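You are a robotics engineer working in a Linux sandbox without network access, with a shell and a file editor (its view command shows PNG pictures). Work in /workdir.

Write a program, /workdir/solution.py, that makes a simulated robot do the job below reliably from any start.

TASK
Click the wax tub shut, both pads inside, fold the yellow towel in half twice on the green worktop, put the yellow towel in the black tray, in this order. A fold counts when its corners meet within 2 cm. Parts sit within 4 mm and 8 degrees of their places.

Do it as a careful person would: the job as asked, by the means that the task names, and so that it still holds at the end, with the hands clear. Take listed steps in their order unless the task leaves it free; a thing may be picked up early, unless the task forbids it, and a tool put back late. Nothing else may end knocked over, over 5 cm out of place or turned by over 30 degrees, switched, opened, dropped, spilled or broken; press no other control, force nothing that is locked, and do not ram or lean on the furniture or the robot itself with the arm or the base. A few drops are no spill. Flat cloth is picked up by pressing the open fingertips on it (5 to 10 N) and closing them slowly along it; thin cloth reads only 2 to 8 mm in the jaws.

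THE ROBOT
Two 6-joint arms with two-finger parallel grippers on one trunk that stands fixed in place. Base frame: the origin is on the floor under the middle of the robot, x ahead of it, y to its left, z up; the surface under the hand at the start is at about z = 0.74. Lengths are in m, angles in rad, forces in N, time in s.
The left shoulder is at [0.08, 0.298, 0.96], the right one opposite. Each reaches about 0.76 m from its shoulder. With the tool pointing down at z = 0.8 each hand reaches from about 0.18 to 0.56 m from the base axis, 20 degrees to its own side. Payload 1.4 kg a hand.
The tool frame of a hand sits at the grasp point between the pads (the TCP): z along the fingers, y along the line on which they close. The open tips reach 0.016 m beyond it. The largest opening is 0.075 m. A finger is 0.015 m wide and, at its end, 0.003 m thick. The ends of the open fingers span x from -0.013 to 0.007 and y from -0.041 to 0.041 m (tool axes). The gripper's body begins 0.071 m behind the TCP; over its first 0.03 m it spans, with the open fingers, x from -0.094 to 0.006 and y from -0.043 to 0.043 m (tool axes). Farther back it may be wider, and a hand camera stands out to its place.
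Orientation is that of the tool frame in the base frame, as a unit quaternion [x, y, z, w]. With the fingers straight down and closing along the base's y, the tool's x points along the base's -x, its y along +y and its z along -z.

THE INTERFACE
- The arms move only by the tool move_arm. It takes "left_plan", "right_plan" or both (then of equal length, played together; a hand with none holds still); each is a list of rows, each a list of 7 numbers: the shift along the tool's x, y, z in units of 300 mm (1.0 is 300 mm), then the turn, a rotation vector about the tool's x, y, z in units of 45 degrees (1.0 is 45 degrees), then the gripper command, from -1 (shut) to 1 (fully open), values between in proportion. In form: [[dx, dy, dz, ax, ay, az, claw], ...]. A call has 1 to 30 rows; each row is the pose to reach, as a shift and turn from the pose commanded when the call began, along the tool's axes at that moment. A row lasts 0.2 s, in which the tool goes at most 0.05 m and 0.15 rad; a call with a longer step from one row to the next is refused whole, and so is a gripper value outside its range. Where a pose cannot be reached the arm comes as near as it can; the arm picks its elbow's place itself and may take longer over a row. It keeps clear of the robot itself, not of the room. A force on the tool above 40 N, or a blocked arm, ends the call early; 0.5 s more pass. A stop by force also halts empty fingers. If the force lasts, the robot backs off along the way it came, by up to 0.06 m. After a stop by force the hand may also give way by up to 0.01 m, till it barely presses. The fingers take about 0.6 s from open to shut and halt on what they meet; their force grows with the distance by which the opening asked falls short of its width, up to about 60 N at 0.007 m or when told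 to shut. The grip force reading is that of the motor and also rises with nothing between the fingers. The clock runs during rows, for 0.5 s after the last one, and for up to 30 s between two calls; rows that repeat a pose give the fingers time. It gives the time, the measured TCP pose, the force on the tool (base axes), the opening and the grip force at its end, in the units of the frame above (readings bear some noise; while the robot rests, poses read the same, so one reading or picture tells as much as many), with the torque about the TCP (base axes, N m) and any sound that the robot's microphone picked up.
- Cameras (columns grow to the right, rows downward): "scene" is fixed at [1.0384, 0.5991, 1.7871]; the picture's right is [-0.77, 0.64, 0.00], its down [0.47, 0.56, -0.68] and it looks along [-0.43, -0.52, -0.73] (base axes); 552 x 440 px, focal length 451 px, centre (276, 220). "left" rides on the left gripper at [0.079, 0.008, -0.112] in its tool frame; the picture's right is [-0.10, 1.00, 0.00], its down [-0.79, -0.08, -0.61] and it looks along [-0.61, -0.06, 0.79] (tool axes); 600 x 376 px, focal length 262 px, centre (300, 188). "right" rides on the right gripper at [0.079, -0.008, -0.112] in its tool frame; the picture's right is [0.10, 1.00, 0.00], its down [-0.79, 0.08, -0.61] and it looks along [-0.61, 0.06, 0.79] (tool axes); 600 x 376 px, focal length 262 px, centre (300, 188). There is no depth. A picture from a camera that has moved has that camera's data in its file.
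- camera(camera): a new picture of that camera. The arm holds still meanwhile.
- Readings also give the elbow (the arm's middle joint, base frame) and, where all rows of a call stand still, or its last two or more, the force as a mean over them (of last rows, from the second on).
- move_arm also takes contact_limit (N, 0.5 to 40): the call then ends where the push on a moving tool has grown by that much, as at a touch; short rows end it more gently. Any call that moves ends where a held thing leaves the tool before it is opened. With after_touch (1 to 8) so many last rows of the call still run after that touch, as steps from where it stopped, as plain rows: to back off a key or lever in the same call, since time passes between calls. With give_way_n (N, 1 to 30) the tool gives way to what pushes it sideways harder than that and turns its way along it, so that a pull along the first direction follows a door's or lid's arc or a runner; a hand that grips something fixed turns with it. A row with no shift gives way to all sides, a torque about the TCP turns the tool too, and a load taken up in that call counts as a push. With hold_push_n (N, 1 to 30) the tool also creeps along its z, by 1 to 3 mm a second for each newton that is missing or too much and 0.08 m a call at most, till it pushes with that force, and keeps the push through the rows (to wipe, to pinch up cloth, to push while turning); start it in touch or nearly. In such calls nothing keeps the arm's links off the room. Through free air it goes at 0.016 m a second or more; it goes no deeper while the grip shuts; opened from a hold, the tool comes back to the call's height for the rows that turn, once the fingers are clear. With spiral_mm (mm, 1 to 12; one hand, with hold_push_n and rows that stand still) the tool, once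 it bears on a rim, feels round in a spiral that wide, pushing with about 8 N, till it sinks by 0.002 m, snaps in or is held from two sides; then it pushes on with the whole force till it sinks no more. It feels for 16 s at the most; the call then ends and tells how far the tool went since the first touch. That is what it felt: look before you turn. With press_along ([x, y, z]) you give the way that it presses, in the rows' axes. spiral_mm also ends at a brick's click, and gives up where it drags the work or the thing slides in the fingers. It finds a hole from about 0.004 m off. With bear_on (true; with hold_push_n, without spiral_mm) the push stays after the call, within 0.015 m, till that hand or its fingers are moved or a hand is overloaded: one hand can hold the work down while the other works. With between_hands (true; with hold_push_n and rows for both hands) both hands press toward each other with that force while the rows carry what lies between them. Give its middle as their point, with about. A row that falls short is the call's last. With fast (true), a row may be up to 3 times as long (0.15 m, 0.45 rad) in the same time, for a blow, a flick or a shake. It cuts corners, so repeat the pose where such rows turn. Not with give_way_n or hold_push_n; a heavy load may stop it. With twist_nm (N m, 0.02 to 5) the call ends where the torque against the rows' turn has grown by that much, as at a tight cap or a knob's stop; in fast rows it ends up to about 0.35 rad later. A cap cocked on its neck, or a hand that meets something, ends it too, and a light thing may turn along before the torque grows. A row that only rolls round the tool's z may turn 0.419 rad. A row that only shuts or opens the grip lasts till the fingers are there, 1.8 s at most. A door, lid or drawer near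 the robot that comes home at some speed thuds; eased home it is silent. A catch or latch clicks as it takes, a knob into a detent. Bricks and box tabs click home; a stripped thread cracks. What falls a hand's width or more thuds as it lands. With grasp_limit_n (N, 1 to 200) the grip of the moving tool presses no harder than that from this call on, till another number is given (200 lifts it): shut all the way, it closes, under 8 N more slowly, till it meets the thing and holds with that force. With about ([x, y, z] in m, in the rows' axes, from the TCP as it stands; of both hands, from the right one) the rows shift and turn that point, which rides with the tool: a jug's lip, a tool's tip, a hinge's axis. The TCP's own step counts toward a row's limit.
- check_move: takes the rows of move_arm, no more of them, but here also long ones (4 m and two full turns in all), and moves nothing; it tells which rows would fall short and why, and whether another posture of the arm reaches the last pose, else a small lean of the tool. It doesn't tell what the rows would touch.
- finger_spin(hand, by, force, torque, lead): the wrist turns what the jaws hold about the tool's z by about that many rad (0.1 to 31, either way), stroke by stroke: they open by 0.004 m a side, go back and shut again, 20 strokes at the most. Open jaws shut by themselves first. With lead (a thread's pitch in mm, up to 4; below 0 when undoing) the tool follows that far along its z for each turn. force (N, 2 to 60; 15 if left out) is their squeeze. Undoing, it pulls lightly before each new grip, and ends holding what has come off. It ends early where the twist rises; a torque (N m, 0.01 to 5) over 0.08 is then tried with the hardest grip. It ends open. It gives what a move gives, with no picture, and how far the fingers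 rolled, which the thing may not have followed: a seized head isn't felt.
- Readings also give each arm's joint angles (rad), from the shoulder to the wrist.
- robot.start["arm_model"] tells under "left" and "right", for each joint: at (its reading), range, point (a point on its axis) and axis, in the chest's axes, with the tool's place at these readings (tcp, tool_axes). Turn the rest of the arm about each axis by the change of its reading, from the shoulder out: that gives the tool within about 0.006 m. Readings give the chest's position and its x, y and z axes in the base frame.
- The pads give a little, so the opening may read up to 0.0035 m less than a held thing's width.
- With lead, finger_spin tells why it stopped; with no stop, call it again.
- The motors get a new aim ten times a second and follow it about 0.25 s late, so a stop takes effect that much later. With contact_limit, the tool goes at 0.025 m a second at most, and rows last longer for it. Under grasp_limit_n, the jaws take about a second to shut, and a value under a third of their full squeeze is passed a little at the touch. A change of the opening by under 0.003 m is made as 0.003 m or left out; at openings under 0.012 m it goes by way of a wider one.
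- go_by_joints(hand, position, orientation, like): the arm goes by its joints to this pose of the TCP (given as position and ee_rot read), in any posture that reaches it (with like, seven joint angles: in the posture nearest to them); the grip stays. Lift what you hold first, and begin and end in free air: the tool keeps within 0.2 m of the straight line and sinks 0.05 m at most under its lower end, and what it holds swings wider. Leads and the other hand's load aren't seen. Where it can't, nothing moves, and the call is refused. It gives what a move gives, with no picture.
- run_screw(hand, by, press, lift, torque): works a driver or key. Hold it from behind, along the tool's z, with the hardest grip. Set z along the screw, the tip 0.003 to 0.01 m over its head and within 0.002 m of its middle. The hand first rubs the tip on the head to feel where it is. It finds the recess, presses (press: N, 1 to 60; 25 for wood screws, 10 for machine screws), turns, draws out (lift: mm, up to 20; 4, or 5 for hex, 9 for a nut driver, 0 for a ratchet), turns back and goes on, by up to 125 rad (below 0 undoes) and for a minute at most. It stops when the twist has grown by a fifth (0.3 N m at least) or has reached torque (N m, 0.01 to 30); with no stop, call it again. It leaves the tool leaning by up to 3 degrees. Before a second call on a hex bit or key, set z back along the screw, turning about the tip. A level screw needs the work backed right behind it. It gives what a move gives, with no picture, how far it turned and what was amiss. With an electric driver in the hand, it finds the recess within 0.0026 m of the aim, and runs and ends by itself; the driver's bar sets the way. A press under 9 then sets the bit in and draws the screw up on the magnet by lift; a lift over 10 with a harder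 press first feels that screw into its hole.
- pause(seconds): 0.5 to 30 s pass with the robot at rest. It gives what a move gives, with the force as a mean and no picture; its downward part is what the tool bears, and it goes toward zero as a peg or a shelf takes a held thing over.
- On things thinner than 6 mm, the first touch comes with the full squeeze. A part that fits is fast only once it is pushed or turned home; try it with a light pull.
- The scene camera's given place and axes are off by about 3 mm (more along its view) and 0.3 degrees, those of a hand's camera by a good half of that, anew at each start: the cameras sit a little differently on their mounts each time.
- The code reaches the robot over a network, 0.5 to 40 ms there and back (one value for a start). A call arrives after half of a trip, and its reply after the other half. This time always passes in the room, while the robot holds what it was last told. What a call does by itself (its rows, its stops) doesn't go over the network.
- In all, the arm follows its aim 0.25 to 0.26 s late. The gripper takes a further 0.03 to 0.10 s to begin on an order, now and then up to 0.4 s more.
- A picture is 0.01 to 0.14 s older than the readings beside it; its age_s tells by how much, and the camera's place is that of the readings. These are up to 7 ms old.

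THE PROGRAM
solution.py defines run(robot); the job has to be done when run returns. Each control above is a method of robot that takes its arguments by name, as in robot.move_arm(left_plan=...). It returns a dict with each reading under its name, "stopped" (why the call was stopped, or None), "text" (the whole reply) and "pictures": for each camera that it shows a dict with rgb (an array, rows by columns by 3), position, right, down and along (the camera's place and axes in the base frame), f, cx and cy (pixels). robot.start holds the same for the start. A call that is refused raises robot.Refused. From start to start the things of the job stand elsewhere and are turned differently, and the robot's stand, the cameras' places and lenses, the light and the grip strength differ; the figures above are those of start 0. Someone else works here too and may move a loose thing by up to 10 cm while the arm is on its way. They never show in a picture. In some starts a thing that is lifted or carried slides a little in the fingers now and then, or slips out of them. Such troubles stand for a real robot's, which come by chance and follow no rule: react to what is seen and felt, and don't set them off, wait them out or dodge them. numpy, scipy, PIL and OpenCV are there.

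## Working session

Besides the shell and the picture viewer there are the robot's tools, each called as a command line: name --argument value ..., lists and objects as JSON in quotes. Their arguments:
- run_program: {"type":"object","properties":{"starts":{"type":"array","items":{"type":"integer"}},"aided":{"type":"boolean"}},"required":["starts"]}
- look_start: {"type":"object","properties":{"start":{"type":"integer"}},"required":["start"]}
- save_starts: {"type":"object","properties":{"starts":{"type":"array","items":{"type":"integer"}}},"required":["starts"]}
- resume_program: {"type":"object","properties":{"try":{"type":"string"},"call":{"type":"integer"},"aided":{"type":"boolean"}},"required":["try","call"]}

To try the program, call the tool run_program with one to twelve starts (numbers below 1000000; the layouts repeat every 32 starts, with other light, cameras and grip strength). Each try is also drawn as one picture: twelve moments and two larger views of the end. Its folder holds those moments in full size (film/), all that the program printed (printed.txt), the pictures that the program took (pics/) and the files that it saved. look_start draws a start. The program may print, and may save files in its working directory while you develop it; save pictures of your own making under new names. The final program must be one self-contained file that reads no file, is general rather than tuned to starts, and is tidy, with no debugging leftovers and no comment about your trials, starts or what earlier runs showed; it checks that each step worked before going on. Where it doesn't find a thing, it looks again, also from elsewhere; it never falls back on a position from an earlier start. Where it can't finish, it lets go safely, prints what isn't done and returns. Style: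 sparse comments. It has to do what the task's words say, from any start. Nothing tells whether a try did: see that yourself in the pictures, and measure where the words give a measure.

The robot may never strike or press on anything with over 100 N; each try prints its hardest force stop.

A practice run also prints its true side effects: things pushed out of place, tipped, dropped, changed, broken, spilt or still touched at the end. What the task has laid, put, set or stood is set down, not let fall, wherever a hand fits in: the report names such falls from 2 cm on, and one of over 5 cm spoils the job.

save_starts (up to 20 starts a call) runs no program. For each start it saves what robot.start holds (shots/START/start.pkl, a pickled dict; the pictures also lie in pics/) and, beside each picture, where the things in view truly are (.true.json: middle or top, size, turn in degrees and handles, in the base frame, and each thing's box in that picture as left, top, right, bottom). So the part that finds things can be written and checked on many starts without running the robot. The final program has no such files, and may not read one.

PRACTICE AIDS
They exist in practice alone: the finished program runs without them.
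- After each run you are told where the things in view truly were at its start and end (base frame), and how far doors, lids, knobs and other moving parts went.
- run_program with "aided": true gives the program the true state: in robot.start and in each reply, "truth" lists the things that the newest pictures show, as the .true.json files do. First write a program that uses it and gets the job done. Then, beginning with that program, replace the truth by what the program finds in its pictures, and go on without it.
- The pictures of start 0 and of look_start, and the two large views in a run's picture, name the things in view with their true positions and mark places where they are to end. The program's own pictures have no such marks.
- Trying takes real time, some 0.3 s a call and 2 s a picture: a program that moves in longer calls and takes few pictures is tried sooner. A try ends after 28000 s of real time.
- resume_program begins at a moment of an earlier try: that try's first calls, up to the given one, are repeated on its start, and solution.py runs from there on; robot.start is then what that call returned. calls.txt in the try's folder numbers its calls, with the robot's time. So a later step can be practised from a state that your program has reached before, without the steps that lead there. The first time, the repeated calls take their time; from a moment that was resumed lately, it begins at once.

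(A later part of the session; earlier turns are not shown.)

```bash
cd /workdir && cat src/a_core.py
```

```text
"""Put two wax pads in their tub, click its lid shut, fold the towel twice and lay it in the tray."""
from contextlib import suppress
from itertools import product

import cv2
import numpy as np
from scipy.optimize import least_squares
from scipy.spatial.transform import Rotation

TABLE = 0.74
CLOTH = TABLE + 0.004
UP = np.array([0.0, 0.0, 1.0])
OPEN = 0.075
TIP = np.array([0.002, 0.0, 0.016])
JOINTS = [0, 1, 3, 4, 5, 6]
# Per joint: the lag that friction causes, the play in the gears (rad) and the stiffness (N m / rad).
LAG = np.array([0.006, 0.022, 0.015, 0.011, 0.007, 0.009])
PLAY = np.array([0.0033, 0.0017, 0.0004, 0.0008, 0.0016, 0.0019])
STIFF = np.array([80.0, 80.0, 80.0, 40.0, 10.0, 10.0])
CARRY = TABLE + 0.105
RIM = 0.064
TRAY, TRAY_RIM = 0.26, 0.04
GRIP_HEIGHT = {"pad": 0.007, "lid": 0.0045}
SQUEEZE = {"pad": 25, "lid": 45}
# Round things as cylinders: radius, bottom, top.
SHAPES = {
    "pad": [(0.0225, 0.001, 0.016)],
    "lid": [(0.030, 0.0, 0.015)],
    "tub": [(0.027, 0.0, 0.064), (0.029, 0.049, 0.051)],
    "mouth": [(0.0247, RIM, RIM)],
}
KINDS = ("pad", "lid", "tub")


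class Trouble(Exception):
    """The job can't be finished."""


    """A step failed and is worth another try."""


def rot(v):
    return Rotation.from_rotvec(v).as_matrix()


def rotvec(R):
    return Rotation.from_matrix(R).as_rotvec()


def norm(v):
    return float(np.linalg.norm(v))


def unit(v):
    return np.asarray(v, float) / max(norm(v), 1e-9)


def at(p, z):
    return np.array([p[0], p[1], z], float)


def heading(v):
    return float(np.arctan2(v[1], v[0]))


def way(angle):
    return np.array([np.cos(angle), np.sin(angle), 0.0])


def facing(yaw, tilt=0.0, toward=None):
    """Fingers down, the camera looking along yaw; the fingers lean by tilt toward a heading."""
    lean = np.cross(way(yaw if toward is None else toward), UP)
    return rot(lean * tilt) @ rot(UP * yaw) @ np.diag([-1.0, 1.0, -1.0])


class Arm:
    """Kinematics of one arm; offsets and shift take the motors' readings to the hand's true pose."""

    def __init__(self, name, start):
        model = start["arm_model"][name]
        chest = np.array(start["chest position"])
        self.name = name
        self.side = 1 if name == "left" else -1
        self.zero = np.array(model["at"])[JOINTS]
        self.low, self.high = np.array(model["range"])[JOINTS].T
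        self.low[2] = 0.38
        self.points = np.array(model["point"])[JOINTS] + chest
        self.axes = np.array([unit(model["axis"][j]) for j in JOINTS])
        self.tcp = np.array(model["tcp"]) + chest
        self.frame = Rotation.from_matrix(np.array(model["tool_axes"]).T).as_matrix()
        self.base = at(self.points[0], 0)
        self.offsets, self.shift = np.zeros(6), np.zeros(3)
        self.opening = OPEN
        self.q = self.zero
        self.update(start)
        self.sent = self.motor

    def update(self, reply):
        q = np.array(reply[self.name + "_joint angles"])[JOINTS]
        p, _, J = self.chain(q)
        self.motor = q + np.linalg.pinv(J[:3]) @ (reply[self.name + "_position"] - p)
        self.q = np.clip(self.q, self.motor - PLAY, self.motor + PLAY)
        self.width = reply[self.name + "_grip_width"]
        self.force = np.array(reply.get(self.name + "_mean force", reply[self.name + "_contact_force"]))

    @property
    def p(self):
        return self.fk(self.q)[0]

    @property
    def R(self):
        return self.fk(self.q)[1]

    def chain(self, q):
        """The TCP's pose as the robot reckons it, and its Jacobian."""
        R, t = np.eye(3), np.zeros(3)
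        points, axes = np.zeros((6, 3)), np.zeros((6, 3))
        for i, turn in enumerate(rot(self.axes * (q - self.zero)[:, None])):
            points[i], axes[i] = R @ self.points[i] + t, R @ self.axes[i]
            t = t + R @ (self.points[i] - turn @ self.points[i])
            R = R @ turn
        p = R @ self.tcp + t
        return p, R @ self.frame, np.vstack([np.cross(axes, p - points).T, axes.T])

    def fk(self, q):
        """The true pose of the point between the fingertips, and its Jacobian."""
        p, R, J = self.chain(q + self.offsets)
        J[:3] += np.cross(J[3:].T, R @ TIP).T
        return p + R @ TIP + self.shift, R, J

    def ik(self, p, R, q):
        weight = np.array([1, 1, 1, 0.3, 0.3, 0.3])
        for _ in range(40):
            now_p, now_R, J = self.fk(q)
            error = np.r_[p - now_p, rotvec(R @ now_R.T)] * weight
            if norm(error) < 2e-5:
                break
            J = J * weight[:, None]
            step = J.T @ np.linalg.solve(J @ J.T + 2e-5 * np.eye(6), error)
            q = np.clip(q + step * min(1, 0.3 / max(np.abs(step).max(), 1e-9)), self.low, self.high)
        return q, norm(error)

    def bend(self, p, R, margin=0.08):
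        """The elbow's angle at a pose; 0 if the pose is out of reach."""
        q, error = self.ik(p, R, np.array([-self.bearing(p), 0.7, 1.4, 0.8, 1.57, 0.0]))
        return q[2] * (error < 3e-4 and np.all(q > self.low + margin) and np.all(q < self.high - margin))

    def leaning(self, p, R, toward):
        """Leans an orientation toward a heading till the arm gets to p without stretching."""
        for tilt in np.radians(np.arange(0, 37, 4)):
            leant = rot(np.cross(way(toward), UP) * tilt) @ R
            if self.bend(p, leant) > 0.8:
                break
        return leant

    def lag(self, q):
        """How far each joint trails its command; the shoulder's friction grows with its load."""
        lag = LAG + PLAY
        lag[1] += 0.045 * (norm(self.chain(q)[0][:2] - self.base[:2]) - 0.4)
        return lag

    def bearing(self, p):
        return heading(np.asarray(p)[:2] - self.base[:2])


class Rig:
    """Moves the soft arms; commands lead each joint by its friction lag."""

    def __init__(self, robot):
        self.robot = robot
        self.left, self.right = Arm("left", robot.start), Arm("right", robot.start)
        self.arms = (self.left, self.right)
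        self.scene_fix = np.zeros(6)
        self.reply = robot.start
        self.heard = ""

    def take(self, reply):
        self.reply = reply
        self.heard += reply["text"].lower()
        for arm in self.arms:
            arm.update(reply)

    def play(self, plans, **options):
        """plans: for each arm, rows of (joint angles, opening). Returns why it stopped early, if it did."""
        rows = {arm: [(arm.sent, arm.opening)] for arm in plans}
        for i in range(len(next(iter(plans.values())))):
            now = {arm: np.clip(plan[i][0], arm.low + 0.01, arm.high - 0.01) for arm, plan in plans.items()}
            ends = [(arm.chain(rows[arm][-1][0]), arm.chain(q)) for arm, q in now.items()]
            parts = 1 + int(max(max(norm(a[0] - b[0]) / 0.045, norm(rotvec(a[1].T @ b[1])) / 0.14) for a, b in ends))
            for arm, q in now.items():
                rows[arm] += [(part, plans[arm][i][1]) for part in np.linspace(rows[arm][-1][0], q, parts + 1)[1:]]
        for first in range(1, len(next(iter(rows.values()))), 30):
            call = {}
            for arm in rows:
                p0, R0, _ = arm.chain(arm.sent)
                call[arm.name + "_plan"] = []
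                for q, opening in rows[arm][first:first + 30]:
                    p, R, _ = arm.chain(q)
                    row = np.r_[R0.T @ (p - p0) / 0.3, rotvec(R0.T @ R) / (np.pi / 4), np.clip(2 * opening / OPEN - 1, -1, 1)]
                    call[arm.name + "_plan"].append(row.tolist())
            self.take(self.robot.move_arm(**call, **options))
            stop = self.reply["stopped"] or ("out of reach" if "out of reach" in self.reply["text"] else None)
            for arm in rows:
                arm.sent, arm.opening = rows[arm][first:first + 30][-1]
            if stop:
                for arm in rows:
                    arm.sent, arm.opening = arm.motor, rows[arm][first][1]
                return stop
        return None

    def move(self, paths, step=0.03, hold=1, opening=None, **options):
        """paths: for each arm, the same number of (fingertip position, orientation) waypoints."""
        poses = {arm: [] for arm in paths}
        last = {arm: (arm.p, arm.R) for arm in paths}
        for i in range(len(next(iter(paths.values())))):
            turns = {arm: rotvec(last[arm][1].T @ paths[arm][i][1]) for arm in paths}
            parts = 1 + int(max(max(norm(paths[a][i][0] - last[a][0]) / step, norm(turns[a]) / min(0.13, 6 * step))
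                                for a in paths))
            for arm in paths:
                p0, R0 = last[arm]
                for t in np.arange(1, parts + 1) / parts:
                    poses[arm].append((p0 + (paths[arm][i][0] - p0) * t, R0 @ rot(turns[arm] * t)))
                last[arm] = paths[arm][i]
        plans = {}
        for arm in paths:
            q, reached, lead, plan = arm.q, arm.q, np.zeros(6), []
            for p, R in poses[arm]:
                q, error = arm.ik(p, R, q)
                if error > 0.02:
                    raise Again("a place is out of reach")
                moved = np.abs(q - reached) > 0.003
                lead = np.where(moved, np.sign(q - reached), lead)
                reached = np.where(moved, q, reached)
                plan.append((q + lead * arm.lag(q), arm.opening if opening is None else opening))
            plans[arm] = plan + plan[-1:] * hold
        return self.play(plans, **options)

    def creep(self, aims):
        """Eases the joints' commands over to these angles."""
        rows = 2 + int(max(np.max(np.abs(aim - arm.motor) - arm.lag(arm.q)) for arm, aim in aims.items()).clip(0) / 0.01)
        plans = {}
        for arm, aim in aims.items():
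            taut = arm.motor + np.clip(aim - arm.motor, -0.7 * arm.lag(arm.q), 0.7 * arm.lag(arm.q))
            plans[arm] = [(q, arm.opening) for q in np.linspace(taut, aim, rows)]
        return self.play(plans)

    def settle(self, goals, across=0.001, height=0.002, tries=6):
        """Creeps up on fingertip positions: the shoulder sets the height, the wrist the rest; the elbow is too jerky."""
        last = {arm: np.zeros(6) for arm in goals}
        for _ in range(tries):
            aims = {}
            for arm, goal in goals.items():
                p, _, J = arm.fk(arm.q)
                error, step = goal - p, np.zeros(6)
                if abs(error[2]) > height:
                    step[[1, 3, 4]] = np.linalg.lstsq(J[:3, [1, 3, 4]], error, rcond=0.02)[0]
                elif norm(error[:2]) > across:
                    step[3:5] = np.linalg.lstsq(J[:2, 3:5], error[:2], rcond=0.02)[0]
                step = np.clip(step, -0.08, 0.08) * (np.abs(step) > 0.002)
                if step.any():
                    fresh = arm.q + step + np.sign(step) * arm.lag(arm.q) * np.where(step * last[arm] < 0, 0.75, 0.9)
                    further = arm.sent + np.sign(step) * np.clip(np.abs(step), 0.0035, 0.012)
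                    aims[arm] = np.where(step == 0, arm.motor, np.where(step * last[arm] > 0, further, fresh))
                last[arm] = step
            if not aims or self.creep(aims):
                break

    def allows(self, arm, poses):
        """Whether the arm gets to these poses, one after another, clear of the robot itself."""
        if not all(arm.bend(p, R) for p, R in poses):
            return False
        if min(p[0] for p, _ in poses) > 0.3:
            return True
        p0, R0, _ = arm.chain(arm.sent)
        q, rows = arm.q, []
        for p, R in poses:
            q = arm.ik(p - [0.008, 0, 0], R, q)[0]
            p, R, _ = arm.chain(q)
            rows.append(np.r_[R0.T @ (p - p0) / 0.3, rotvec(R0.T @ R) / (np.pi / 4), 1].tolist())
        return "fall short" not in self.robot.check_move(**{arm.name + "_plan": rows})["text"]

    def bearing_on(self, arm, force):
        """Joint commands that make the fingertips push with this force where they stand."""
        give = arm.fk(arm.q)[2][:3].T @ force / STIFF
        return arm.motor + give + np.clip(give, -LAG, LAG)

    def grip(self, arms, opening, rows=3, **options):
        return self.play({arm: [(arm.motor, w) for w in np.linspace(arm.opening, opening, rows + 1)[1:]] + [(arm.motor, opening)]
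                          for arm in arms}, **options)

    def park(self, arms, opening=None):
        """Takes the hands up and aside, out of the scene camera's way."""
        paths = {}
        for arm in arms:
            above = at(arm.p, max(arm.p[2], TABLE + 0.12))
            aside = np.array([0.29, arm.side * 0.38, 0.93])
            if norm(arm.p - aside) > 0.03:
                paths[arm] = [(above, arm.leaning(above, arm.R, arm.bearing(above))), (aside, facing(0))]
        if paths:
            self.move(paths, step=0.04, opening=opening)

    def slide(self, arm, p, R, shift, opening):
        """Presses the fingertips on a thing and slides it along the worktop."""
        self.move({arm: [(p + shift / 2 + UP * 0.07, R), (p + UP * 0.03, R)]}, opening=opening)
        self.move({arm: [(p, R), (p + shift, R)]}, step=0.006)
        self.move({arm: [(p + shift + UP * 0.07, R)]})

    def look(self, arm=None):
        picture = self.robot.camera(camera=arm.name if arm else "scene")["pictures"]
        return View(picture[arm.name if arm else "scene"], arm, self.scene_fix)

    def seek(self, finder, name):
        """What finder makes of the scene camera's view or, failing that, of the hands' views from above."""
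        for arm, y in ((None, 0), (None, 0), (self.right, -0.35), (self.right, -0.1), (self.left, 0.1)):
            self.park(self.arms)
            if arm:
                self.move({arm: [(np.array([0.28, y, 0.98]), facing(0))]}, step=0.04, hold=2)
            found = finder(self.look(arm))
            if found is not None:
                return found
        raise Trouble(f"the {name} can't be found")
```

```bash
cd /workdir && cat src/b_vision.py
```

```text
def chroma(rgb):
    f = np.log(np.maximum(rgb, 0) + 8.0)
    return np.stack([f[..., 0] - f[..., 1], f[..., 2] - f[..., 1], f[..., 1]], -1)


def is_colour(kind, tone):
    """tone: log red/green, log blue/green and log brightness, each less that of the worktop."""
    r, b, light = tone[..., 0], tone[..., 1], tone[..., 2]
    if kind == "green":
        return (np.abs(r) < 0.16) & (np.abs(b) < 0.14)
    if kind == "pad":
        return (r > 0.64) & (b < 0.05)
    if kind == "towel":
        return (r > 0.22) & (r < 0.64) & (b < -0.15) & (light > -0.7)
    if kind == "lid":
        return (r > 0.14) & (r < 0.5) & (b > 0.02) & (b < 0.35) & (light > -0.65)
    if kind == "white":
        return is_colour("lid", tone) & (light > 0.15)
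    if kind == "tub":
        return (b - r > 0.42) & (b > 0.15)
    return (r > 0.1) & (r < 0.6) & (b > 0.03) & (light < -0.65)


class View:
    """One picture, with its camera's corrected pose."""

    def __init__(self, picture, arm=None, scene_fix=np.zeros(6)):
        self.rgb = picture["rgb"].astype(np.float32)
        self.f, self.centre = picture["f"], np.array([picture["cx"], picture["cy"]]) - 0.5
        self.arm = arm
        p = np.array(picture["position"], float)
        R = Rotation.from_matrix(np.c_[picture["right"], picture["down"], picture["along"]]).as_matrix()
        if arm:
            hand_p, hand_R, _ = arm.chain(arm.motor)
            self.q, p, R = arm.q, hand_R.T @ (p - hand_p) - TIP, hand_R.T @ R
        self.mount = (p, R)
        self.aim(scene_fix)
        tone = chroma(cv2.GaussianBlur(self.rgb, (0, 0), 0.8))
        greenish = tone[(tone[..., 0] < -0.08) & (tone[..., 1] < -0.05) & (tone[..., 2] > 3.9)]
        self.green = np.median(greenish, 0) if len(greenish) > 300 else np.array([-0.3, -0.2, 4.8])
        self.tone = tone - self.green

    def aim(self, scene_fix):
        p, R = self.mount
        if self.arm:
            hand_p, hand_R, _ = self.arm.fk(self.q)
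            self.p, self.R = hand_p + hand_R @ p, hand_R @ R
        else:
            self.p, self.R = p + scene_fix[:3], rot(scene_fix[3:]) @ R

    def pixel(self, points):
        d = (np.asarray(points) - self.p) @ self.R
        return self.centre + self.f * d[..., :2] / np.maximum(d[..., 2:], 1e-3)

    def ray(self, pixels):
        d = (np.asarray(pixels, float) - self.centre) / self.f
        return np.concatenate([d, np.ones_like(d[..., :1])], -1) @ self.R.T

    def place(self, pixels, z):
        d = self.ray(pixels)
        return self.p + d * (z - self.p[2]) / np.minimum(d[..., 2:], -1e-3)

    def mask(self, kind):
        return is_colour(kind, self.tone).astype(np.uint8)

    def bare(self, shape):
        """The share of a shape in the picture that shows only worktop or towel."""
        tone = self.tone[shape > 0]
        return np.mean(is_colour("green", tone) | is_colour("towel", tone)) if len(tone) > 30 else 0.0

    def towel_mask(self):
        """Yellow patches within the arms' range; wood is redder and darker."""
        mask = cv2.morphologyEx(self.mask("towel"), cv2.MORPH_OPEN, np.ones((3, 3), np.uint8))
        count, labels, stats, middles = cv2.connectedComponentsWithStats(mask)
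        keep = np.zeros(count, np.uint8)
        for i in range(1, count):
            if stats[i, cv2.CC_STAT_AREA] > 200:
                x, y, _ = self.place(middles[i], TABLE)
                r, b, light = np.median(self.tone[labels == i], 0)
                keep[i] = 0.1 < x < 0.8 and abs(y) < 0.65 and b < -0.27 and light > -0.25 and r < 0.58
        return keep[labels]

    def edges(self, pixels, normals, reach, accept):
        """The strongest colour step along each normal whose two sides pass accept(inner, outer)."""
        t = np.arange(-reach - 3, reach + 3.01, 0.5)
        side = np.c_[-normals[:, 1], normals[:, 0]]
        profile = 0
        for k in (-1, 0, 1):
            uv = (pixels[:, None] + t[None, :, None] * normals[:, None] + k * side[:, None]).astype(np.float32)
            profile = profile + cv2.remap(self.rgb, uv[..., 0], uv[..., 1], cv2.INTER_LINEAR,
                                          borderMode=cv2.BORDER_REPLICATE) / 3
        m = np.arange(6, len(t) - 6)
        inner = (profile[:, m - 3] + profile[:, m - 4] + profile[:, m - 5]) / 3
        outer = (profile[:, m + 3] + profile[:, m + 4] + profile[:, m + 5]) / 3
        size = np.linalg.norm(outer - inner, axis=2) + 1e-6
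        change = (outer - inner) / size[..., None]
        strength = ((profile[:, m + 1] - profile[:, m - 1]) * change).sum(2)
        strength *= accept(chroma(inner) - self.green, chroma(outer) - self.green)
        i, k = np.arange(len(pixels)), strength.argmax(1)
        around = profile[i[:, None], m[k][:, None] + np.arange(-4, 5)] - inner[i, k][:, None]
        share = np.clip((around * change[i, k][:, None]).sum(2) / size[i, k][:, None], 0, 1)
        found = pixels + (t[m[k]] + 0.5 * (4.5 - share.sum(1)))[:, None] * normals
        inside = np.all((found > 3) & (found < np.array(self.rgb.shape[1::-1]) - 4), axis=1)
        return found, (strength[i, k] > 2) & inside

    def border(self, mask, accept, reach=2):
        """Sub-pixel points on a mask's outline, and their outward normals."""
        lines = [c[:, 0] for c in cv2.findContours(mask, cv2.RETR_EXTERNAL, cv2.CHAIN_APPROX_NONE)[0]]
        if not lines:
            return np.zeros((0, 2)), np.zeros((0, 2))
        along = np.vstack([np.roll(c, -3, 0) - np.roll(c, 3, 0) for c in lines]).astype(float)
        normals = np.c_[-along[:, 1], along[:, 0]] / np.maximum(np.linalg.norm(along, axis=1), 1e-6)[:, None]
        found, good = self.edges(np.vstack(lines).astype(float), normals, reach, accept)
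        return found[good], normals[good]

    def outline(self, mask, inside, z):
        """Places at height z where a mask's patches meet the bare worktop, and their outward normals."""
        found, normals = self.border(mask, lambda a, b: inside(a) & is_colour("green", b))
        u, v = np.clip((found + 6 * normals).round().astype(int), 0, np.array(mask.shape[::-1]) - 1).T
        bare = is_colour("green", self.tone[v, u])
        found, normals = found[bare], normals[bare]
        places = self.place(found, z)
        out = np.cross(self.place(found + np.c_[-normals[:, 1], normals[:, 0]], z) - places, UP)
        out *= np.sign((out * (self.place(found + normals, z) - places)).sum(1))[:, None]
        return places, out / np.maximum(np.linalg.norm(out, axis=1), 1e-9)[:, None]

    def towel_border(self, z=CLOTH):
        return self.outline(self.towel_mask(), lambda tone: is_colour("towel", tone), z)


def fit_line(points, normal, scale):
    """Robust line n . p = d through points, starting from a normal."""
    d = np.median(points @ normal)
    for width in (4, 3, 2, 1, 1):
        weight = 1 / (1 + ((points @ normal - d) / (scale * width)) ** 2) ** 2
        middle = np.average(points, 0, weight)
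        spread = ((points - middle) * weight[:, None]).T @ (points - middle)
        best = np.linalg.eigh(spread[:2, :2])[1][:, 0]
        normal = at(best * np.sign(best @ normal[:2]), 0)
        d = middle @ normal
    return normal, d


def find_corner(border, guess, normals, span=0.07, slack=0.025):
    """The corner near guess whose two edges face along normals; also the edges' true normals."""
    places, out = border
    for _ in range(2):
        lines = []
        for n, other in (normals, normals[::-1]):
            offset = places - guess
            near = (out @ n > 0.85) & (np.abs(offset @ n) < slack) & (offset @ other < slack) & (offset @ other > -span)
            if near.sum() < 6 or np.ptp(places[near] @ other) < 0.012:
                return None
            lines.append(fit_line(places[near], n, 0.001))
        normals = [line[0] for line in lines]
        if abs(normals[0] @ normals[1]) > 0.5:
            return None
        guess = at(np.linalg.solve(np.array(normals)[:, :2], [line[1] for line in lines]), places[0, 2])
        slack = 0.008
    return guess, normals


def edge_line(border, point, normal, half=0.06, slack=0.03):
    """The stretch of outline near a point that faces along normal: its point abreast of that one, and its normal."""
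    places, out = border
    along = np.cross(UP, normal)
    for slack in (slack, 0.006):
        offset = places - point
        near = (out @ normal > 0.85) & (np.abs(offset @ normal) < slack) & (np.abs(offset @ along) < half)
        if near.sum() < 10 or np.ptp(places[near] @ along) < 0.015:
            return None
        found, d = fit_line(places[near], normal, 0.001)
        point = point + normal * (d - point @ found) / (normal @ found)
    return point, found


def rounded_edge(view, point, normal, radius, half, slack):
    """The outermost place, abreast of a point, of a rounded edge of the towel; its outline is where sight grazes it."""
    found = edge_line(view.towel_border(TABLE + radius), at(point, TABLE + radius), normal, half, slack)
    if not found:
        return None
    sight = view.p - found[0]
    return found[0] - normal * radius * (np.hypot(sight @ normal, sight[2]) / sight[2] - 1)


def towel_corners(view, z=CLOTH):
    """Near left, near right, far right and far left corner."""
    border = view.towel_border(z)
    places = border[0]
    places = places[(places[:, 0] > 0.1) & (places[:, 0] < 1.0) & (np.abs(places[:, 1]) < 0.7)]
    if len(places) < 60:
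        return None
    middle, size, angle = cv2.minAreaRect((places[:, :2] * 1000).astype(np.float32))
    box = np.c_[cv2.boxPoints((middle, size, angle)) / 1000, np.full(4, z)]
    yaw = (np.radians(angle) + np.pi / 4) % (np.pi / 2) - np.pi / 4
    ahead, left = way(yaw), way(yaw + np.pi / 2)
    corners = []
    for a, b in ((-ahead, left), (-ahead, -left), (ahead, -left), (ahead, left)):
        guess = box[np.argmax(box @ (a + b))]
        found = find_corner(border, guess, [a, b], span=0.12)
        corners.append(found[0] if found else guess)
    return np.array(corners)


def towel_axes(corners):
    left = unit(at(corners[0] + corners[3] - corners[1] - corners[2], 0))
    return np.cross(left, UP), left


def worktop_edge(view):
    """The x of the worktop's near edge."""
    labels, stats = cv2.connectedComponentsWithStats(cv2.erode(view.mask("green"), np.ones((3, 3), np.uint8)))[1:3]
    v, u = np.nonzero(labels == 1 + np.argmax(stats[1:, cv2.CC_STAT_AREA]))
    return np.percentile(view.place(np.c_[u, v], TABLE)[:, 0], 0.3) - 0.005


def gaps(kind, foot, frame, origin, rays):
    """By how much each ray misses a round thing; zero on its silhouette."""
    o, d = (origin - foot) @ frame, rays @ frame
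    slope = d[..., :2] / np.minimum(d[..., 2:], -1e-3)
    nearest = o[2] - (slope @ o[:2]) / np.maximum((slope ** 2).sum(-1), 1e-9)
    return np.min([np.linalg.norm(o[:2] + slope * (np.clip(nearest, low, high) - o[2])[..., None], axis=-1) - radius
                   for radius, low, high in SHAPES[kind]], axis=0)


def silhouette(view, kind, foot, frame=np.eye(3)):
    mask = np.zeros(view.rgb.shape[:2], np.uint8)
    ring = np.array([way(a) for a in np.linspace(0, 2 * np.pi, 48)])
    for radius, low, high in SHAPES[kind]:
        points = foot + np.vstack([ring * radius + UP * low, ring * radius + UP * high]) @ frame.T
        if np.all((points - view.p) @ view.R[:, 2] > 0.03):
            cv2.fillConvexPoly(mask, cv2.convexHull((view.pixel(points) * 16).astype(np.int32)), 1, shift=4)
    return mask


def fit_round(view, kind, foot, frame=np.eye(3), height=1e-4, reach=8, close=False):
    """Fits a round thing's foot, whose height may be off by so much. Returns it and the share of its outline seen."""
    def accept(inner, outer):
        if kind == "mouth":
            return (outer[..., 1] - outer[..., 0] > 0.4) & (inner[..., 1] - inner[..., 0] < outer[..., 1] - outer[..., 0] - 0.15)
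        ground = is_colour("green", outer) | is_colour("towel", outer)
        if kind == "tub" and not close:
            return ground & ~is_colour("green", inner) & ~is_colour("towel", inner) & ~is_colour("pad", inner)
        if kind != "tub" and close:
            ground = (~is_colour(kind, outer) | (outer[..., 2] < inner[..., 2] - 0.2)) & ~is_colour("dark", outer)
        return ground & is_colour(kind, inner)

    guess, share = foot, 0.0
    for reach in (reach, reach // 2, 2):
        mask = silhouette(view, kind, foot, frame)
        rays = view.ray(view.border(mask, accept, reach)[0])
        if len(rays) < 12:
            return foot, 0.0
        pixel = norm(foot - view.p) / view.f

        def misfit(x):
            return np.r_[gaps(kind, x, frame, view.p, rays) / pixel, (x - guess) @ frame[:, 2] / height]

        fit = least_squares(misfit, foot, loss=robust(len(rays), reach / 4), x_scale=1e-3)
        foot = fit.x
        share = (np.abs(fit.fun[:-1]) < 1.2).sum() / (3.2 * np.sqrt(mask.sum()))
    return foot, share


def robust(count, scale):
    """Cauchy loss on the first count residuals, squares on the rest."""
    def loss(z):
        k = np.where(np.arange(len(z)) < count, 1 / scale ** 2, 1e-9)
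        return np.array([np.log1p(k * z) / k, 1 / (1 + k * z), -k / (1 + k * z) ** 2])
    return loss


def find_round(view, kind):
    """The feet of all such things that stand in plain view, the clearest first."""
    mask = cv2.morphologyEx(view.mask("white" if kind == "lid" else kind), cv2.MORPH_OPEN, np.ones((2, 2), np.uint8))
    if kind == "tub":
        mask = cv2.morphologyEx(mask, cv2.MORPH_CLOSE, np.ones((5, 5), np.uint8))
    stats, middles = cv2.connectedComponentsWithStats(mask)[2:]
    found = []
    for i in 1 + np.flatnonzero(stats[1:, cv2.CC_STAT_AREA] > 15):
        foot = at(view.place(middles[i], TABLE + 0.6 * SHAPES[kind][0][2]), TABLE)
        if not (0.1 < foot[0] < 1.0 and abs(foot[1]) < 0.75):
            continue
        area = silhouette(view, kind, foot).sum()
        if (0.06 if kind == "tub" else 0.25) * area < stats[i, cv2.CC_STAT_AREA] < 2.3 * area:
            foot, share = fit_round(view, kind, foot, reach=int(np.clip(0.35 * np.sqrt(area), 4, 24)))
            found.append((share, foot))
    feet = []
    for share, foot in sorted(found, key=lambda item: -item[0]):
        if share > 0.35 and all(norm(foot - other) > 0.035 for other in feet):
            feet.append(foot)
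    return feet


def filling(view, tub):
    """The height of the topmost pad's face in the open tub (0 without one), and how well a level pad fits the view."""
    v, u = np.nonzero(silhouette(view, "mouth", tub))
    orange = view.mask("pad")[v, u] > 0
    fits = [(1 - orange.mean(), 0.0)]
    for z in np.arange(0.037, 0.071, 0.002):
        places = view.place(np.c_[u, v], tub[2] + z)[:, :2] - tub[:2]
        for shift in [np.zeros(2)] + [0.0017 * way(a)[:2] for a in np.arange(8) * np.pi / 4]:
            fits.append((np.mean((np.linalg.norm(places - shift, axis=1) < 0.0228) == orange), z))
    return max(fits)[::-1]


def calibrate(rig, views, corners):
    """Fits the arms' joint offsets and the scene camera's pose so that all views agree. Returns each arm's agreeing sightings."""
    spread = np.array([0.007, 0.007, 0.009, 0.06, 0.03, 0.03, 0.0025, 0.0025, 0.0025])
    marks = [("corner", corner) for corner in corners]
    marks += [(kind, foot) for kind in KINDS for foot in find_round(views[0], kind)]
    prior = np.r_[spread, spread, [0.004] * 3, [0.006] * 3, np.full(2 * len(marks), 0.1)]
    upright = np.array([0.0, 0.25, 1.6, 1.3, 1.57, 0.0])

    def apply(x):
        for arm, part in zip(rig.arms, (x[:9], x[9:18])):
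            arm.offsets = part[:6]
            arm.shift = part[6:] + arm.chain(upright)[0] - arm.chain(upright + part[:6])[0]
        rig.scene_fix = x[18:24]
        for view in views:
            view.aim(rig.scene_fix)
        return np.array([place for _, place in marks]) + np.c_[x[24:].reshape(-1, 2), np.zeros(len(marks))]

    def misfit(x):
        places = apply(x)
        return np.concatenate([(view.pixel(places[i]) - pixel) * weight for view, i, pixel, weight in seen] + [x / prior])

    x = np.zeros(len(prior))
    for slack in (0.06, 0.02, 0.012):
        places, seen = apply(x), []
        ahead, left = unit(places[3] - places[0]), unit(places[0] - places[1])
        for view in views:
            border = view.towel_border()
            for i, normals in enumerate(([-ahead, left], [-ahead, -left], [ahead, -left], [ahead, left])):
                found = find_corner(border, places[i], normals, 0.06 + slack, slack)
                if found:
                    blur = np.hypot(0.5, 0.002 * view.f / norm(found[0] - view.p))
                    seen.append((view, i, view.pixel(found[0]), 1 / blur))
            for kind in KINDS if slack < 0.05 else ():
                for foot in find_round(view, kind):
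                    seen += [(view, i, view.pixel(foot), 1.5) for i in range(4, len(marks))
                             if marks[i][0] == kind and norm(foot - places[i]) < slack]
        x = least_squares(misfit, x, loss=robust(2 * len(seen), slack * 150), x_scale=prior, max_nfev=15).x
    errors = np.linalg.norm(misfit(x)[:2 * len(seen)].reshape(-1, 2), axis=1)
    return [int(sum(view.arm is arm and error < 2.5 for (view, *_), error in zip(seen, errors))) for arm in rig.arms]


def peaks(values, width, count=3):
    """The places where values crowd, the densest first."""
    found = []
    while len(values) > 5 and len(found) < count:
        near = np.exp(-((values[:, None] - values) / width) ** 2)
        found.append(np.average(values, weights=near[near.sum(1).argmax()]))
        values = values[np.abs(values - found[-1]) > 3 * width]
    return found


def find_tray(view):
    """The middle and the turn of the dark square that lies on the worktop; part of it may be hidden."""
    mask = cv2.morphologyEx(view.mask("dark"), cv2.MORPH_OPEN, np.ones((3, 3), np.uint8))
    if view.arm:
        # The hand's own fingers are as dark.
        height, width = mask.shape
        cv2.fillConvexPoly(mask, np.int32([[0, 1], [0.3, 0.35], [0.7, 0.35], [1, 1]] * np.array([width, height])), 0)
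    places, out = view.outline(mask, lambda tone: tone[..., 2] < -0.5, TABLE)
    # On the sides that face away from the camera the outline is the rim's.
    sight = view.p - places
    places = places + sight * (TRAY_RIM / sight[:, 2] * ((sight * out).sum(1) < 0))[:, None]
    near = np.flatnonzero((places[:, 0] > 0.1) & (places[:, 0] < 0.85) & (places[:, 1] > -0.85) & (places[:, 1] < 0.1))
    near, options = near[::1 + len(near) // 500], []
    for turn in np.radians(np.arange(-44, 45)):
        axes = np.array([way(turn), way(turn + np.pi / 2)])
        spots, faces = places[near] @ axes.T, out[near] @ axes.T
        guesses = np.where(np.abs(faces) > 0.85, spots - np.sign(faces) * TRAY / 2, np.inf)
        for middle in product(*(peaks(column[np.isfinite(column)], 0.006) for column in guesses.T)):
            fits = np.exp(-((guesses - middle) / 0.006) ** 2) * (np.abs(spots - middle)[:, ::-1] < TRAY / 2)
            if min(np.ptp(spots[fits[:, k] > 0.5, 1 - k]) if fits[:, k].max() > 0.5 else 0 for k in (0, 1)) > 0.08:
                options.append((fits.sum(0).prod(), at(middle @ axes, TABLE), turn))
    trays = [(middle, turn) for _, middle, turn in sorted(options, key=lambda option: -option[0])[:20] if middle[0] > 0.25]
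    return next((tray for tray in trays if shows_tray(view, tray)), None)


def shows_tray(view, tray):
    """Whether the view bears out that the tray lies there: no worktop shows within it."""
    middle, turn = tray
    rim = np.array([middle + UP * 0.02 + way(turn + a) * TRAY * 0.62 for a in np.radians([45, 135, 225, 315])])
    inside = cv2.fillConvexPoly(np.zeros(view.rgb.shape[:2], np.uint8), view.pixel(rim).clip(-1e4, 1e4).astype(np.int32), 1) > 0
    return inside.any() and view.mask("green")[inside].mean() < 0.04


def beside(tray, p):
    """How far a place lies to the left of the tray."""
    middle, turn = tray
    return (p - middle) @ way(turn + np.pi / 2) - TRAY / 2
```

```bash
cd /workdir && cat src/c_tub.py src/e_survey.py
```

```text
def hand_points(opening):
    """A rough shell of the fingers, the gripper's body and the camera, from the fingertips in tool axes."""
    points = [(x, side * (opening / 2 + y), -0.076 * t)
              for t in np.linspace(0, 1, 8) for side in (-1, 1)
              for x, y in ((0.008 - 0.016 * t, 0.0), (-0.012 - 0.06 * t, 0.0), (-0.03 * t, 0.004 + 0.036 * t))]
    points += [(x, y, -0.087) for x in (-0.096, -0.06, -0.03, 0.004) for y in (-0.06, -0.03, 0, 0.03, 0.06)]
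    points += [(0.077 + x, y, -0.128 + z) for x in (-0.02, 0.02) for y in (-0.025, 0, 0.025) for z in (-0.02, 0.02)]
    return np.array(points)


def clearance(p, R, opening, things):
    """The least distance between the hand and round things, given as (kind, foot)."""
    points = p + hand_points(opening) @ R.T
    least = 1.0
    for kind, foot in things:
        radius, _, top = SHAPES[kind][0]
        across = np.linalg.norm(points[:, :2] - foot[:2], axis=1) - radius - 0.002
        least = min(least, np.maximum(across, points[:, 2] - foot[2] - top - 0.004).min())
    return least


def hides(view, tub, foot):
    """Whether a place is seen within the tub's outline, as its label and contents are."""
    u, v = view.pixel(foot + UP * 0.008).round().astype(int)
    mask = silhouette(view, "tub", tub)
    return 0 <= v < mask.shape[0] and 0 <= u < mask.shape[1] and bool(mask[v, u])


class Tub:
    """The left hand puts the pads into the tub and presses the lid on."""

    TILTS = np.radians([0, 5, -5, 10, -10, 15, -15, 20, -20, 25, -25, 30, 35, 40, 45, 48])

    def __init__(self, rig):
        self.rig, self.arm = rig, rig.left
        self.things = []
        self.tilt = 0.0
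        self.level = TABLE
        self.carried = None

    def others(self, foot):
        return [(kind, other) for kind, other in self.things if norm(other[:2] - foot[:2]) > 0.02]

    def known(self, kind):
        return [foot for name, foot in self.things if name == kind]

    def note(self, view, kinds=KINDS):
        """Updates the list of things by a view; what it should show but doesn't is struck off."""
        for kind in kinds:
            feet = find_round(view, kind)
            if kind != "tub":
                feet = [foot for foot in feet if not any(hides(view, tub, foot) for tub in self.known("tub"))]
            for foot in self.known(kind):
                gone = view.bare(silhouette(view, kind, foot)) > 0.6
                if not gone and all(norm(foot - new) > 0.035 for new in feet):
                    feet.append(foot)
            self.things = [item for item in self.things if item[0] != kind]
            self.things += [(kind, foot) for foot in feet[:2 if kind == "pad" else 1]]

    def look(self, arm=None):
        view = self.rig.look(arm)
        self.note(view, [kind for kind in KINDS[::-1] if not (self.carried and self.carried[0] == kind)])
        return view

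    def postures(self, p, tilts):
        """The orientations in which the hand gets to p and the air above it: upright, clear and unstretched ones first."""
        options, arm, others = [], self.arm, self.others(p)
        for turn in np.radians([0, 20, -20, 40, -40, 60, -60, 80, -80, 100, -100]):
            for tilt in tilts:
                R = facing(arm.bearing(p) + turn, tilt)
                room = min(clearance(p, R, OPEN, others), 0.015)
                if room > -0.004 and (p - 0.13 * R[:, 2])[0] > 0.23:
                    options.append((0.002 * abs(turn) + 0.0005 * norm(rotvec(arm.R.T @ R)) + 0.02 * abs(tilt) - room, False, tilt, R))
        while options:
            options.sort(key=lambda option: -option[0])
            cost, rated, tilt, R = options.pop()
            if not rated:
                bend = arm.bend(p, R)
                options += [(cost + 0.012 * max(0.95 - bend, 0), True, tilt, R)] if bend else []
            elif self.rig.allows(arm, [(at(p, max(CARRY, p[2] + 0.04)), R), (p, R)]):
                yield R, tilt

    def travel(self, p, R, **options):
        arm = self.arm
        high = max(CARRY, p[2])
        path = [(at(arm.p, high), arm.R)] if arm.p[2] < high - 0.015 else []
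        if norm(rotvec(arm.R.T @ R)) > 2.3:
            # The short way round might lead past the wrist's stop.
            midway = at(arm.p + p + 0.3 * (arm.base - p), 2 * high) / 2
            path.append((midway, facing(arm.bearing(midway), self.tilt)))
        return self.rig.move({arm: path + [(at(p, high), R)] + ([(p, R)] if p[2] < high else [])}, **options)

    def nearest(self, kind, p):
        """The nearest thing of a kind; if none is known, it is sought from several places."""
        for place in (None, (0.3, 0.3), (0.42, 0.15), (0.38, 0.48), (0.26, 0.1), (0.26, 0.5), (0.47, 0.3)):
            if self.known(kind):
                return min(self.known(kind), key=lambda foot: norm(foot[:2] - p[:2]))
            if place:
                self.travel(at(place, 0.95), facing(self.arm.bearing(place), 0.3 * (place[0] > 0.35)), hold=2)
                self.look(self.arm)
            self.look()
        raise Trouble(f"the {kind} can't be found")

    def hover(self, kind, foot, tilts):
        """Goes above a thing, following it if it is moved. Returns its foot, the hand's orientation and the view."""
        rig, arm = self.rig, self.arm
        for _ in range(8):
            R, self.tilt = next(self.postures(foot + UP * RIM * (kind == "tub"), tilts), (None, self.tilt))
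            if R is None:
                raise Again(f"the {kind} is out of reach")
            p = at(foot, CARRY)
            if self.carried:
                # The camera has to see past what is carried.
                beyond = p + np.cross(R[:, 1], UP) * np.clip(0.03 - 0.09 * self.tilt, 0, 0.04)
                p = next((q for q in (beyond, (p + beyond) / 2) if rig.allows(arm, [(q, R)])), p)
            self.travel(p, R, opening=arm.opening if self.carried else OPEN, hold=2)
            view = self.look(arm)
            if self.carried:
                self.held(view)
            now, share = fit_round(view, kind, foot, height=1e-4 if self.carried else 0.004, reach=14)
            if share > 0.25 and norm(now[:2] - foot[:2]) < 0.012:
                return now, R, view
            self.look()
            foot = at(self.nearest(kind, foot), foot[2])
        raise Again(f"the {kind} isn't where it was seen")

    def held(self, view):
        """Where the carried thing's foot lies; it may have slid in the jaws."""
        arm = self.arm
        kind, offset, frame = self.carried
        if abs(arm.width - 2 * SHAPES[kind][0][0]) < 0.005:
            for reach in (4, 14):
                foot, share = fit_round(view, kind, arm.p + arm.R @ offset, arm.R @ frame, 0.004, reach, close=True)
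                debug('held', kind, mm(foot), round(share, 2), mm(arm.R.T @ (foot - arm.p)), true_foot(self.rig, kind, foot))
                if share > 0.62:
                    self.carried = (kind, arm.R.T @ (foot - arm.p), frame)
                    return foot
        raise Again(f"the {kind} has slipped")

    def pick(self, kind, foot, tilts):
        """Feels for the worktop round a thing, rises a little and takes it."""
        rig, arm = self.rig, self.arm
        foot, R, _ = self.hover(kind, foot, tilts)
        # A tilted finger's lowest corner lies beside its middle.
        lowest = UP * 0.005 * abs(np.sin(self.tilt))
        for height, step, slack in ((0.036, 0.03, 0.02), (0.026, 0.004, 0.005)):
            if clearance(foot, R, OPEN, self.others(foot)) < -0.006:
                raise Again("something is in the way")
            rig.move({arm: [(foot + UP * height + lowest, R)]}, step=step)
            now, share = fit_round(self.look(arm), kind, foot, height=0.004, reach=12)
            debug('pick', kind, mm(foot), mm(now), round(share, 2), true_foot(rig, kind, now), 'tilt', self.tilt)
            if share < 0.3 or norm(now[:2] - foot[:2]) > slack:
                raise Again(f"the {kind} has moved")
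            foot = now
        rig.move({arm: [(foot - UP * 0.004 + lowest, R)]}, step=0.008)
        floor = arm.p[2] - lowest[2]
        show(rig, 'floor %.1f' % mm(floor - foot[2]))
        if floor > foot[2] + 0.012:
            raise Again("a finger has landed on something")
        floor = min(floor, foot[2] + 0.007)
        grasp = at(foot, floor + GRIP_HEIGHT[kind]) + lowest * (kind == "lid")
        rig.move({arm: [(grasp, R)]}, step=0.004)
        rig.settle({arm: grasp}, across=0.002, height=0.0018)
        show(rig, 'settled %s' % mm(arm.p - grasp))
        self.carried = (kind, arm.R.T @ (at(foot, foot[2]) - arm.p), arm.R.T)
        rig.grip([arm], 0.0, grasp_limit_n=SQUEEZE[kind])
        self.things = self.others(foot)
        rig.move({arm: [(arm.p + UP * 0.025, R)]}, step=0.012)
        self.held(rig.look(arm))

    def let_go(self, opening=OPEN):
        arm = self.arm
        self.rig.grip([arm], opening, rows=1)
        self.carried = None
        if arm.p[2] < CARRY:
            self.rig.move({arm: [(at(arm.p, max(CARRY, arm.p[2] + 0.03)), arm.R)]}, step=0.015)

    def set_down(self):
        """Puts what the hand still holds on a bare place that it can reach at any tilt."""
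        rig, arm = self.rig, self.arm
        if not self.carried or arm.width < 0.01:
            return self.let_go()
        scene = self.look()
        green = scene.mask("green")
        ring = np.array([way(a) * r for a in np.arange(12) * np.pi / 6 for r in (0.015, 0.045)])
        places = [np.array([x, y, TABLE]) for x in np.arange(0.3, 0.53, 0.025) for y in np.arange(0.1, 0.56, 0.025)]
        for place in sorted(places, key=lambda p: norm(p[:2] - (0.38, 0.33))):
            u, v = np.clip(scene.pixel(place + ring).round().astype(int), 0, np.array(green.shape[::-1]) - 1).T
            if green[v, u].all() and all(norm(place - foot) > 0.085 for _, foot in self.things):
                R = next(self.postures(place, [self.tilt]), (None,))[0]
                if R is not None:
                    self.travel(place + UP * 0.03, R)
                    rig.move({arm: [(place - UP * ((R @ self.carried[1])[2] + 0.002), R)]}, step=0.006)
                    self.things.append((self.carried[0], place))
                    return self.let_go()
        raise Trouble("there is no bare place to set a thing down")

    def fetch(self, kind):
        """Takes a thing at a tilt that also suits the tub; if there is none, it is moved to a better place first."""
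        mouth = self.nearest("tub", self.arm.p) + UP * RIM
        foot = self.nearest(kind, mouth)
        tried = set()
        suiting = (np.abs(self.TILTS - self.tilt) < np.radians(16)) & (self.TILTS >= min(self.tilt, -0.1))
        for _, tilt in self.postures(foot, self.TILTS[suiting]):
            if tilt not in tried and any(self.postures(mouth, [tilt])):
                return self.pick(kind, foot, [tilt])
            tried.add(tilt)
        self.pick(kind, foot, self.TILTS)
        raise Again(f"the {kind} needs another grip")

    def inspect(self):
        """Looks into the tub with the empty hand, and presses a cocked pad down. Returns the number of pads in it."""
        rig, arm = self.rig, self.arm
        for _ in range(3):
            tub, R, view = self.hover("tub", self.nearest("tub", arm.p), self.TILTS)
            tub, share = fit_round(view, "mouth", tub, height=0.004, reach=5)
            top, fit = filling(view, tub)
            debug('inspect', mm(tub), round(share, 2), true_foot(rig, 'tub', tub), mm(top), round(fit, 2), [t['foot_top_z'] + [t['tilt']] for t in truth(rig, 'wax pad')])
            self.level = tub[2]
            if share > 0.7 and fit > 0.85 and top < 0.068:
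                return int(top > 0.03) + int(top > 0.053)
            rig.move({arm: [(tub + UP * (RIM + 0.025), R)]}, opening=0.0, hold=3)
            rig.move({arm: [(tub + UP * (RIM - 0.008), R)]}, step=0.006)
            self.let_go(0.0)
        raise Trouble("a pad is stuck in the tub's mouth")

    def enter(self, depth):
        """Lowers the carried thing onto the tub, to a depth below the rim. Returns how deep it has got."""
        rig, arm = self.rig, self.arm
        for _ in range(5):
            tub, R, view = self.hover("tub", at(self.nearest("tub", arm.p), self.level), [self.tilt])
            mouth, share = fit_round(view, "mouth", tub, height=0.002, reach=6)
            mouth = mouth if share > 0.4 else tub
            tub = fit_round(view, "tub", mouth, reach=4)[0]
            debug('align', mm(tub), mm(mouth), round(share, 2), true_foot(rig, 'tub', tub), 'tilt', self.tilt)
            mouth = mouth + UP * (RIM + 0.001)
            above = mouth + UP * 0.016 - R @ self.carried[1]
            rig.move({arm: [(above + UP * 0.008, R), (above, R)]}, step=0.012)
            view = rig.look(arm)
            self.held(view)
            now, share = fit_round(view, "tub", tub, reach=6)
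            debug('align2', mm(now), round(share, 2), true_foot(rig, 'tub', tub))
            if share > 0.2 and norm(now - tub) < 0.004:
                mouth += now - tub
                break
            if view.bare(silhouette(view, "tub", tub)) < 0.03:
                break
            self.look(arm)
        else:
            raise Again("the tub keeps moving")
        rig.settle({arm: mouth + UP * 0.006 - arm.R @ self.carried[1]}, across=0.003, height=0.0025)
        for _ in range(2):
            # The shoulder alone does the lowering, on an arc that is aimed at the mouth.
            arc = arm.fk(arm.q)[2][:3, 1]
            gap = (arm.p + arm.R @ self.carried[1] - mouth)[2]
            rig.settle({arm: mouth + arc * gap / arc[2] - arm.R @ self.carried[1]}, across=0.0006, height=0.01, tries=4)
        debug('align3', mm(self.held(rig.look(arm)) - mouth), true_foot(rig, 'tub', tub))
        rig.creep({arm: arm.motor + np.eye(6)[1] * ((gap + 0.003) / -arc[2] + arm.lag(arm.q))})
        debug('align4', mm(self.held(rig.look(arm)) - mouth), true_foot(rig, 'tub', tub))
        rig.settle({arm: mouth - UP * depth - arm.R @ self.carried[1]}, across=0.002, height=0.002, tries=3)
        show(rig, 'entered')
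        return (mouth - self.held(rig.look(arm)))[2]

    def insert_pad(self):
        for _ in range(3):
            if self.enter(0.006) > 0.0015:
                return self.let_go(0.056)
        raise Again("the pad doesn't go in")

    def cap(self):
        """Seats the lid and presses harder and harder till it snaps."""
        rig, arm = self.rig, self.arm
        for _ in range(3):
            if self.enter(0.01) > 0.005:
                rig.heard = ""
                for force in (8, 14, 20, 26, 32):
                    rig.play({arm: [(rig.bearing_on(arm, -force * UP), 0.0)] * 2})
                    show(rig, 'press %d' % force)
                    if "snap" in rig.heard or "click" in rig.heard:
                        rig.play({arm: [(arm.motor, 0.0)] * 2})
                        return self.let_go()
        raise Again("the lid doesn't snap on")

    def is_shut(self):
        view = self.rig.look(self.arm)
        tub = at(self.known("tub")[0], self.level)
        lid, share = fit_round(view, "lid", tub + UP * 0.052, height=0.004, reach=12, close=True)
        debug('shut', mm(lid - tub), share, true_foot(self.rig, 'lid', tub), true_foot(self.rig, 'tub', tub))
        return share > 0.6 and abs(lid[2] - tub[2] - 0.052) < 0.006

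    def close(self, views):
        for view in views:
            if view.arm is not self.rig.right:
                self.note(view, KINDS[::-1])
        why = ""
        for _ in range(14):
            try:
                if self.inspect() < 2:
                    self.fetch("pad")
                    self.insert_pad()
                else:
                    self.fetch("lid")
                    self.cap()
                    if not self.is_shut():
                        raise Trouble("the lid doesn't sit on the tub")
                    return
            except Again as again:
                why = str(again)
                debug('AGAIN', why)
                self.set_down()
                self.look()
        raise Trouble(why)


def survey(rig):
    """Views the worktop from several poses of each hand and calibrates the arms. Returns the views."""
    for _ in range(2):
        scene = rig.look()
        corners = towel_corners(scene)
        if corners is None:
            corners, scene = rig.seek(towel_corners, "towel"), rig.look()
        views = [scene] + [rig.look(arm) for arm in rig.arms]
        for ahead, aside, z, turn in ((0.02, 0.0, 0.97, 0.4), (0.1, 0.03, 0.9, 1.4), (0.0, 0.03, 0.87, -0.1)):
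            goals = {}
            for arm, corner in zip(rig.arms, corners):
                p, R = at(corner + [ahead, arm.side * aside, 0], z), facing(-arm.side * turn)
                p[0] = max(p[0], 0.28)
                while not arm.bend(p, R) and p[0] > 0.28:
                    p = p + 0.02 * unit(at(arm.base - p, 0))
                goals[arm] = [(p, R)]
            rig.move(goals, step=0.04, hold=2, opening=0.0)
            views += [rig.look(arm) for arm in rig.arms]
        counts = calibrate(rig, views, corners)
        debug('calibrated', counts, [np.degrees(a.offsets).round(1) for a in rig.arms])
        if min(counts) >= 6:
            return views
        rig.park(rig.arms)
    raise Trouble("the cameras don't agree on where things lie")
```

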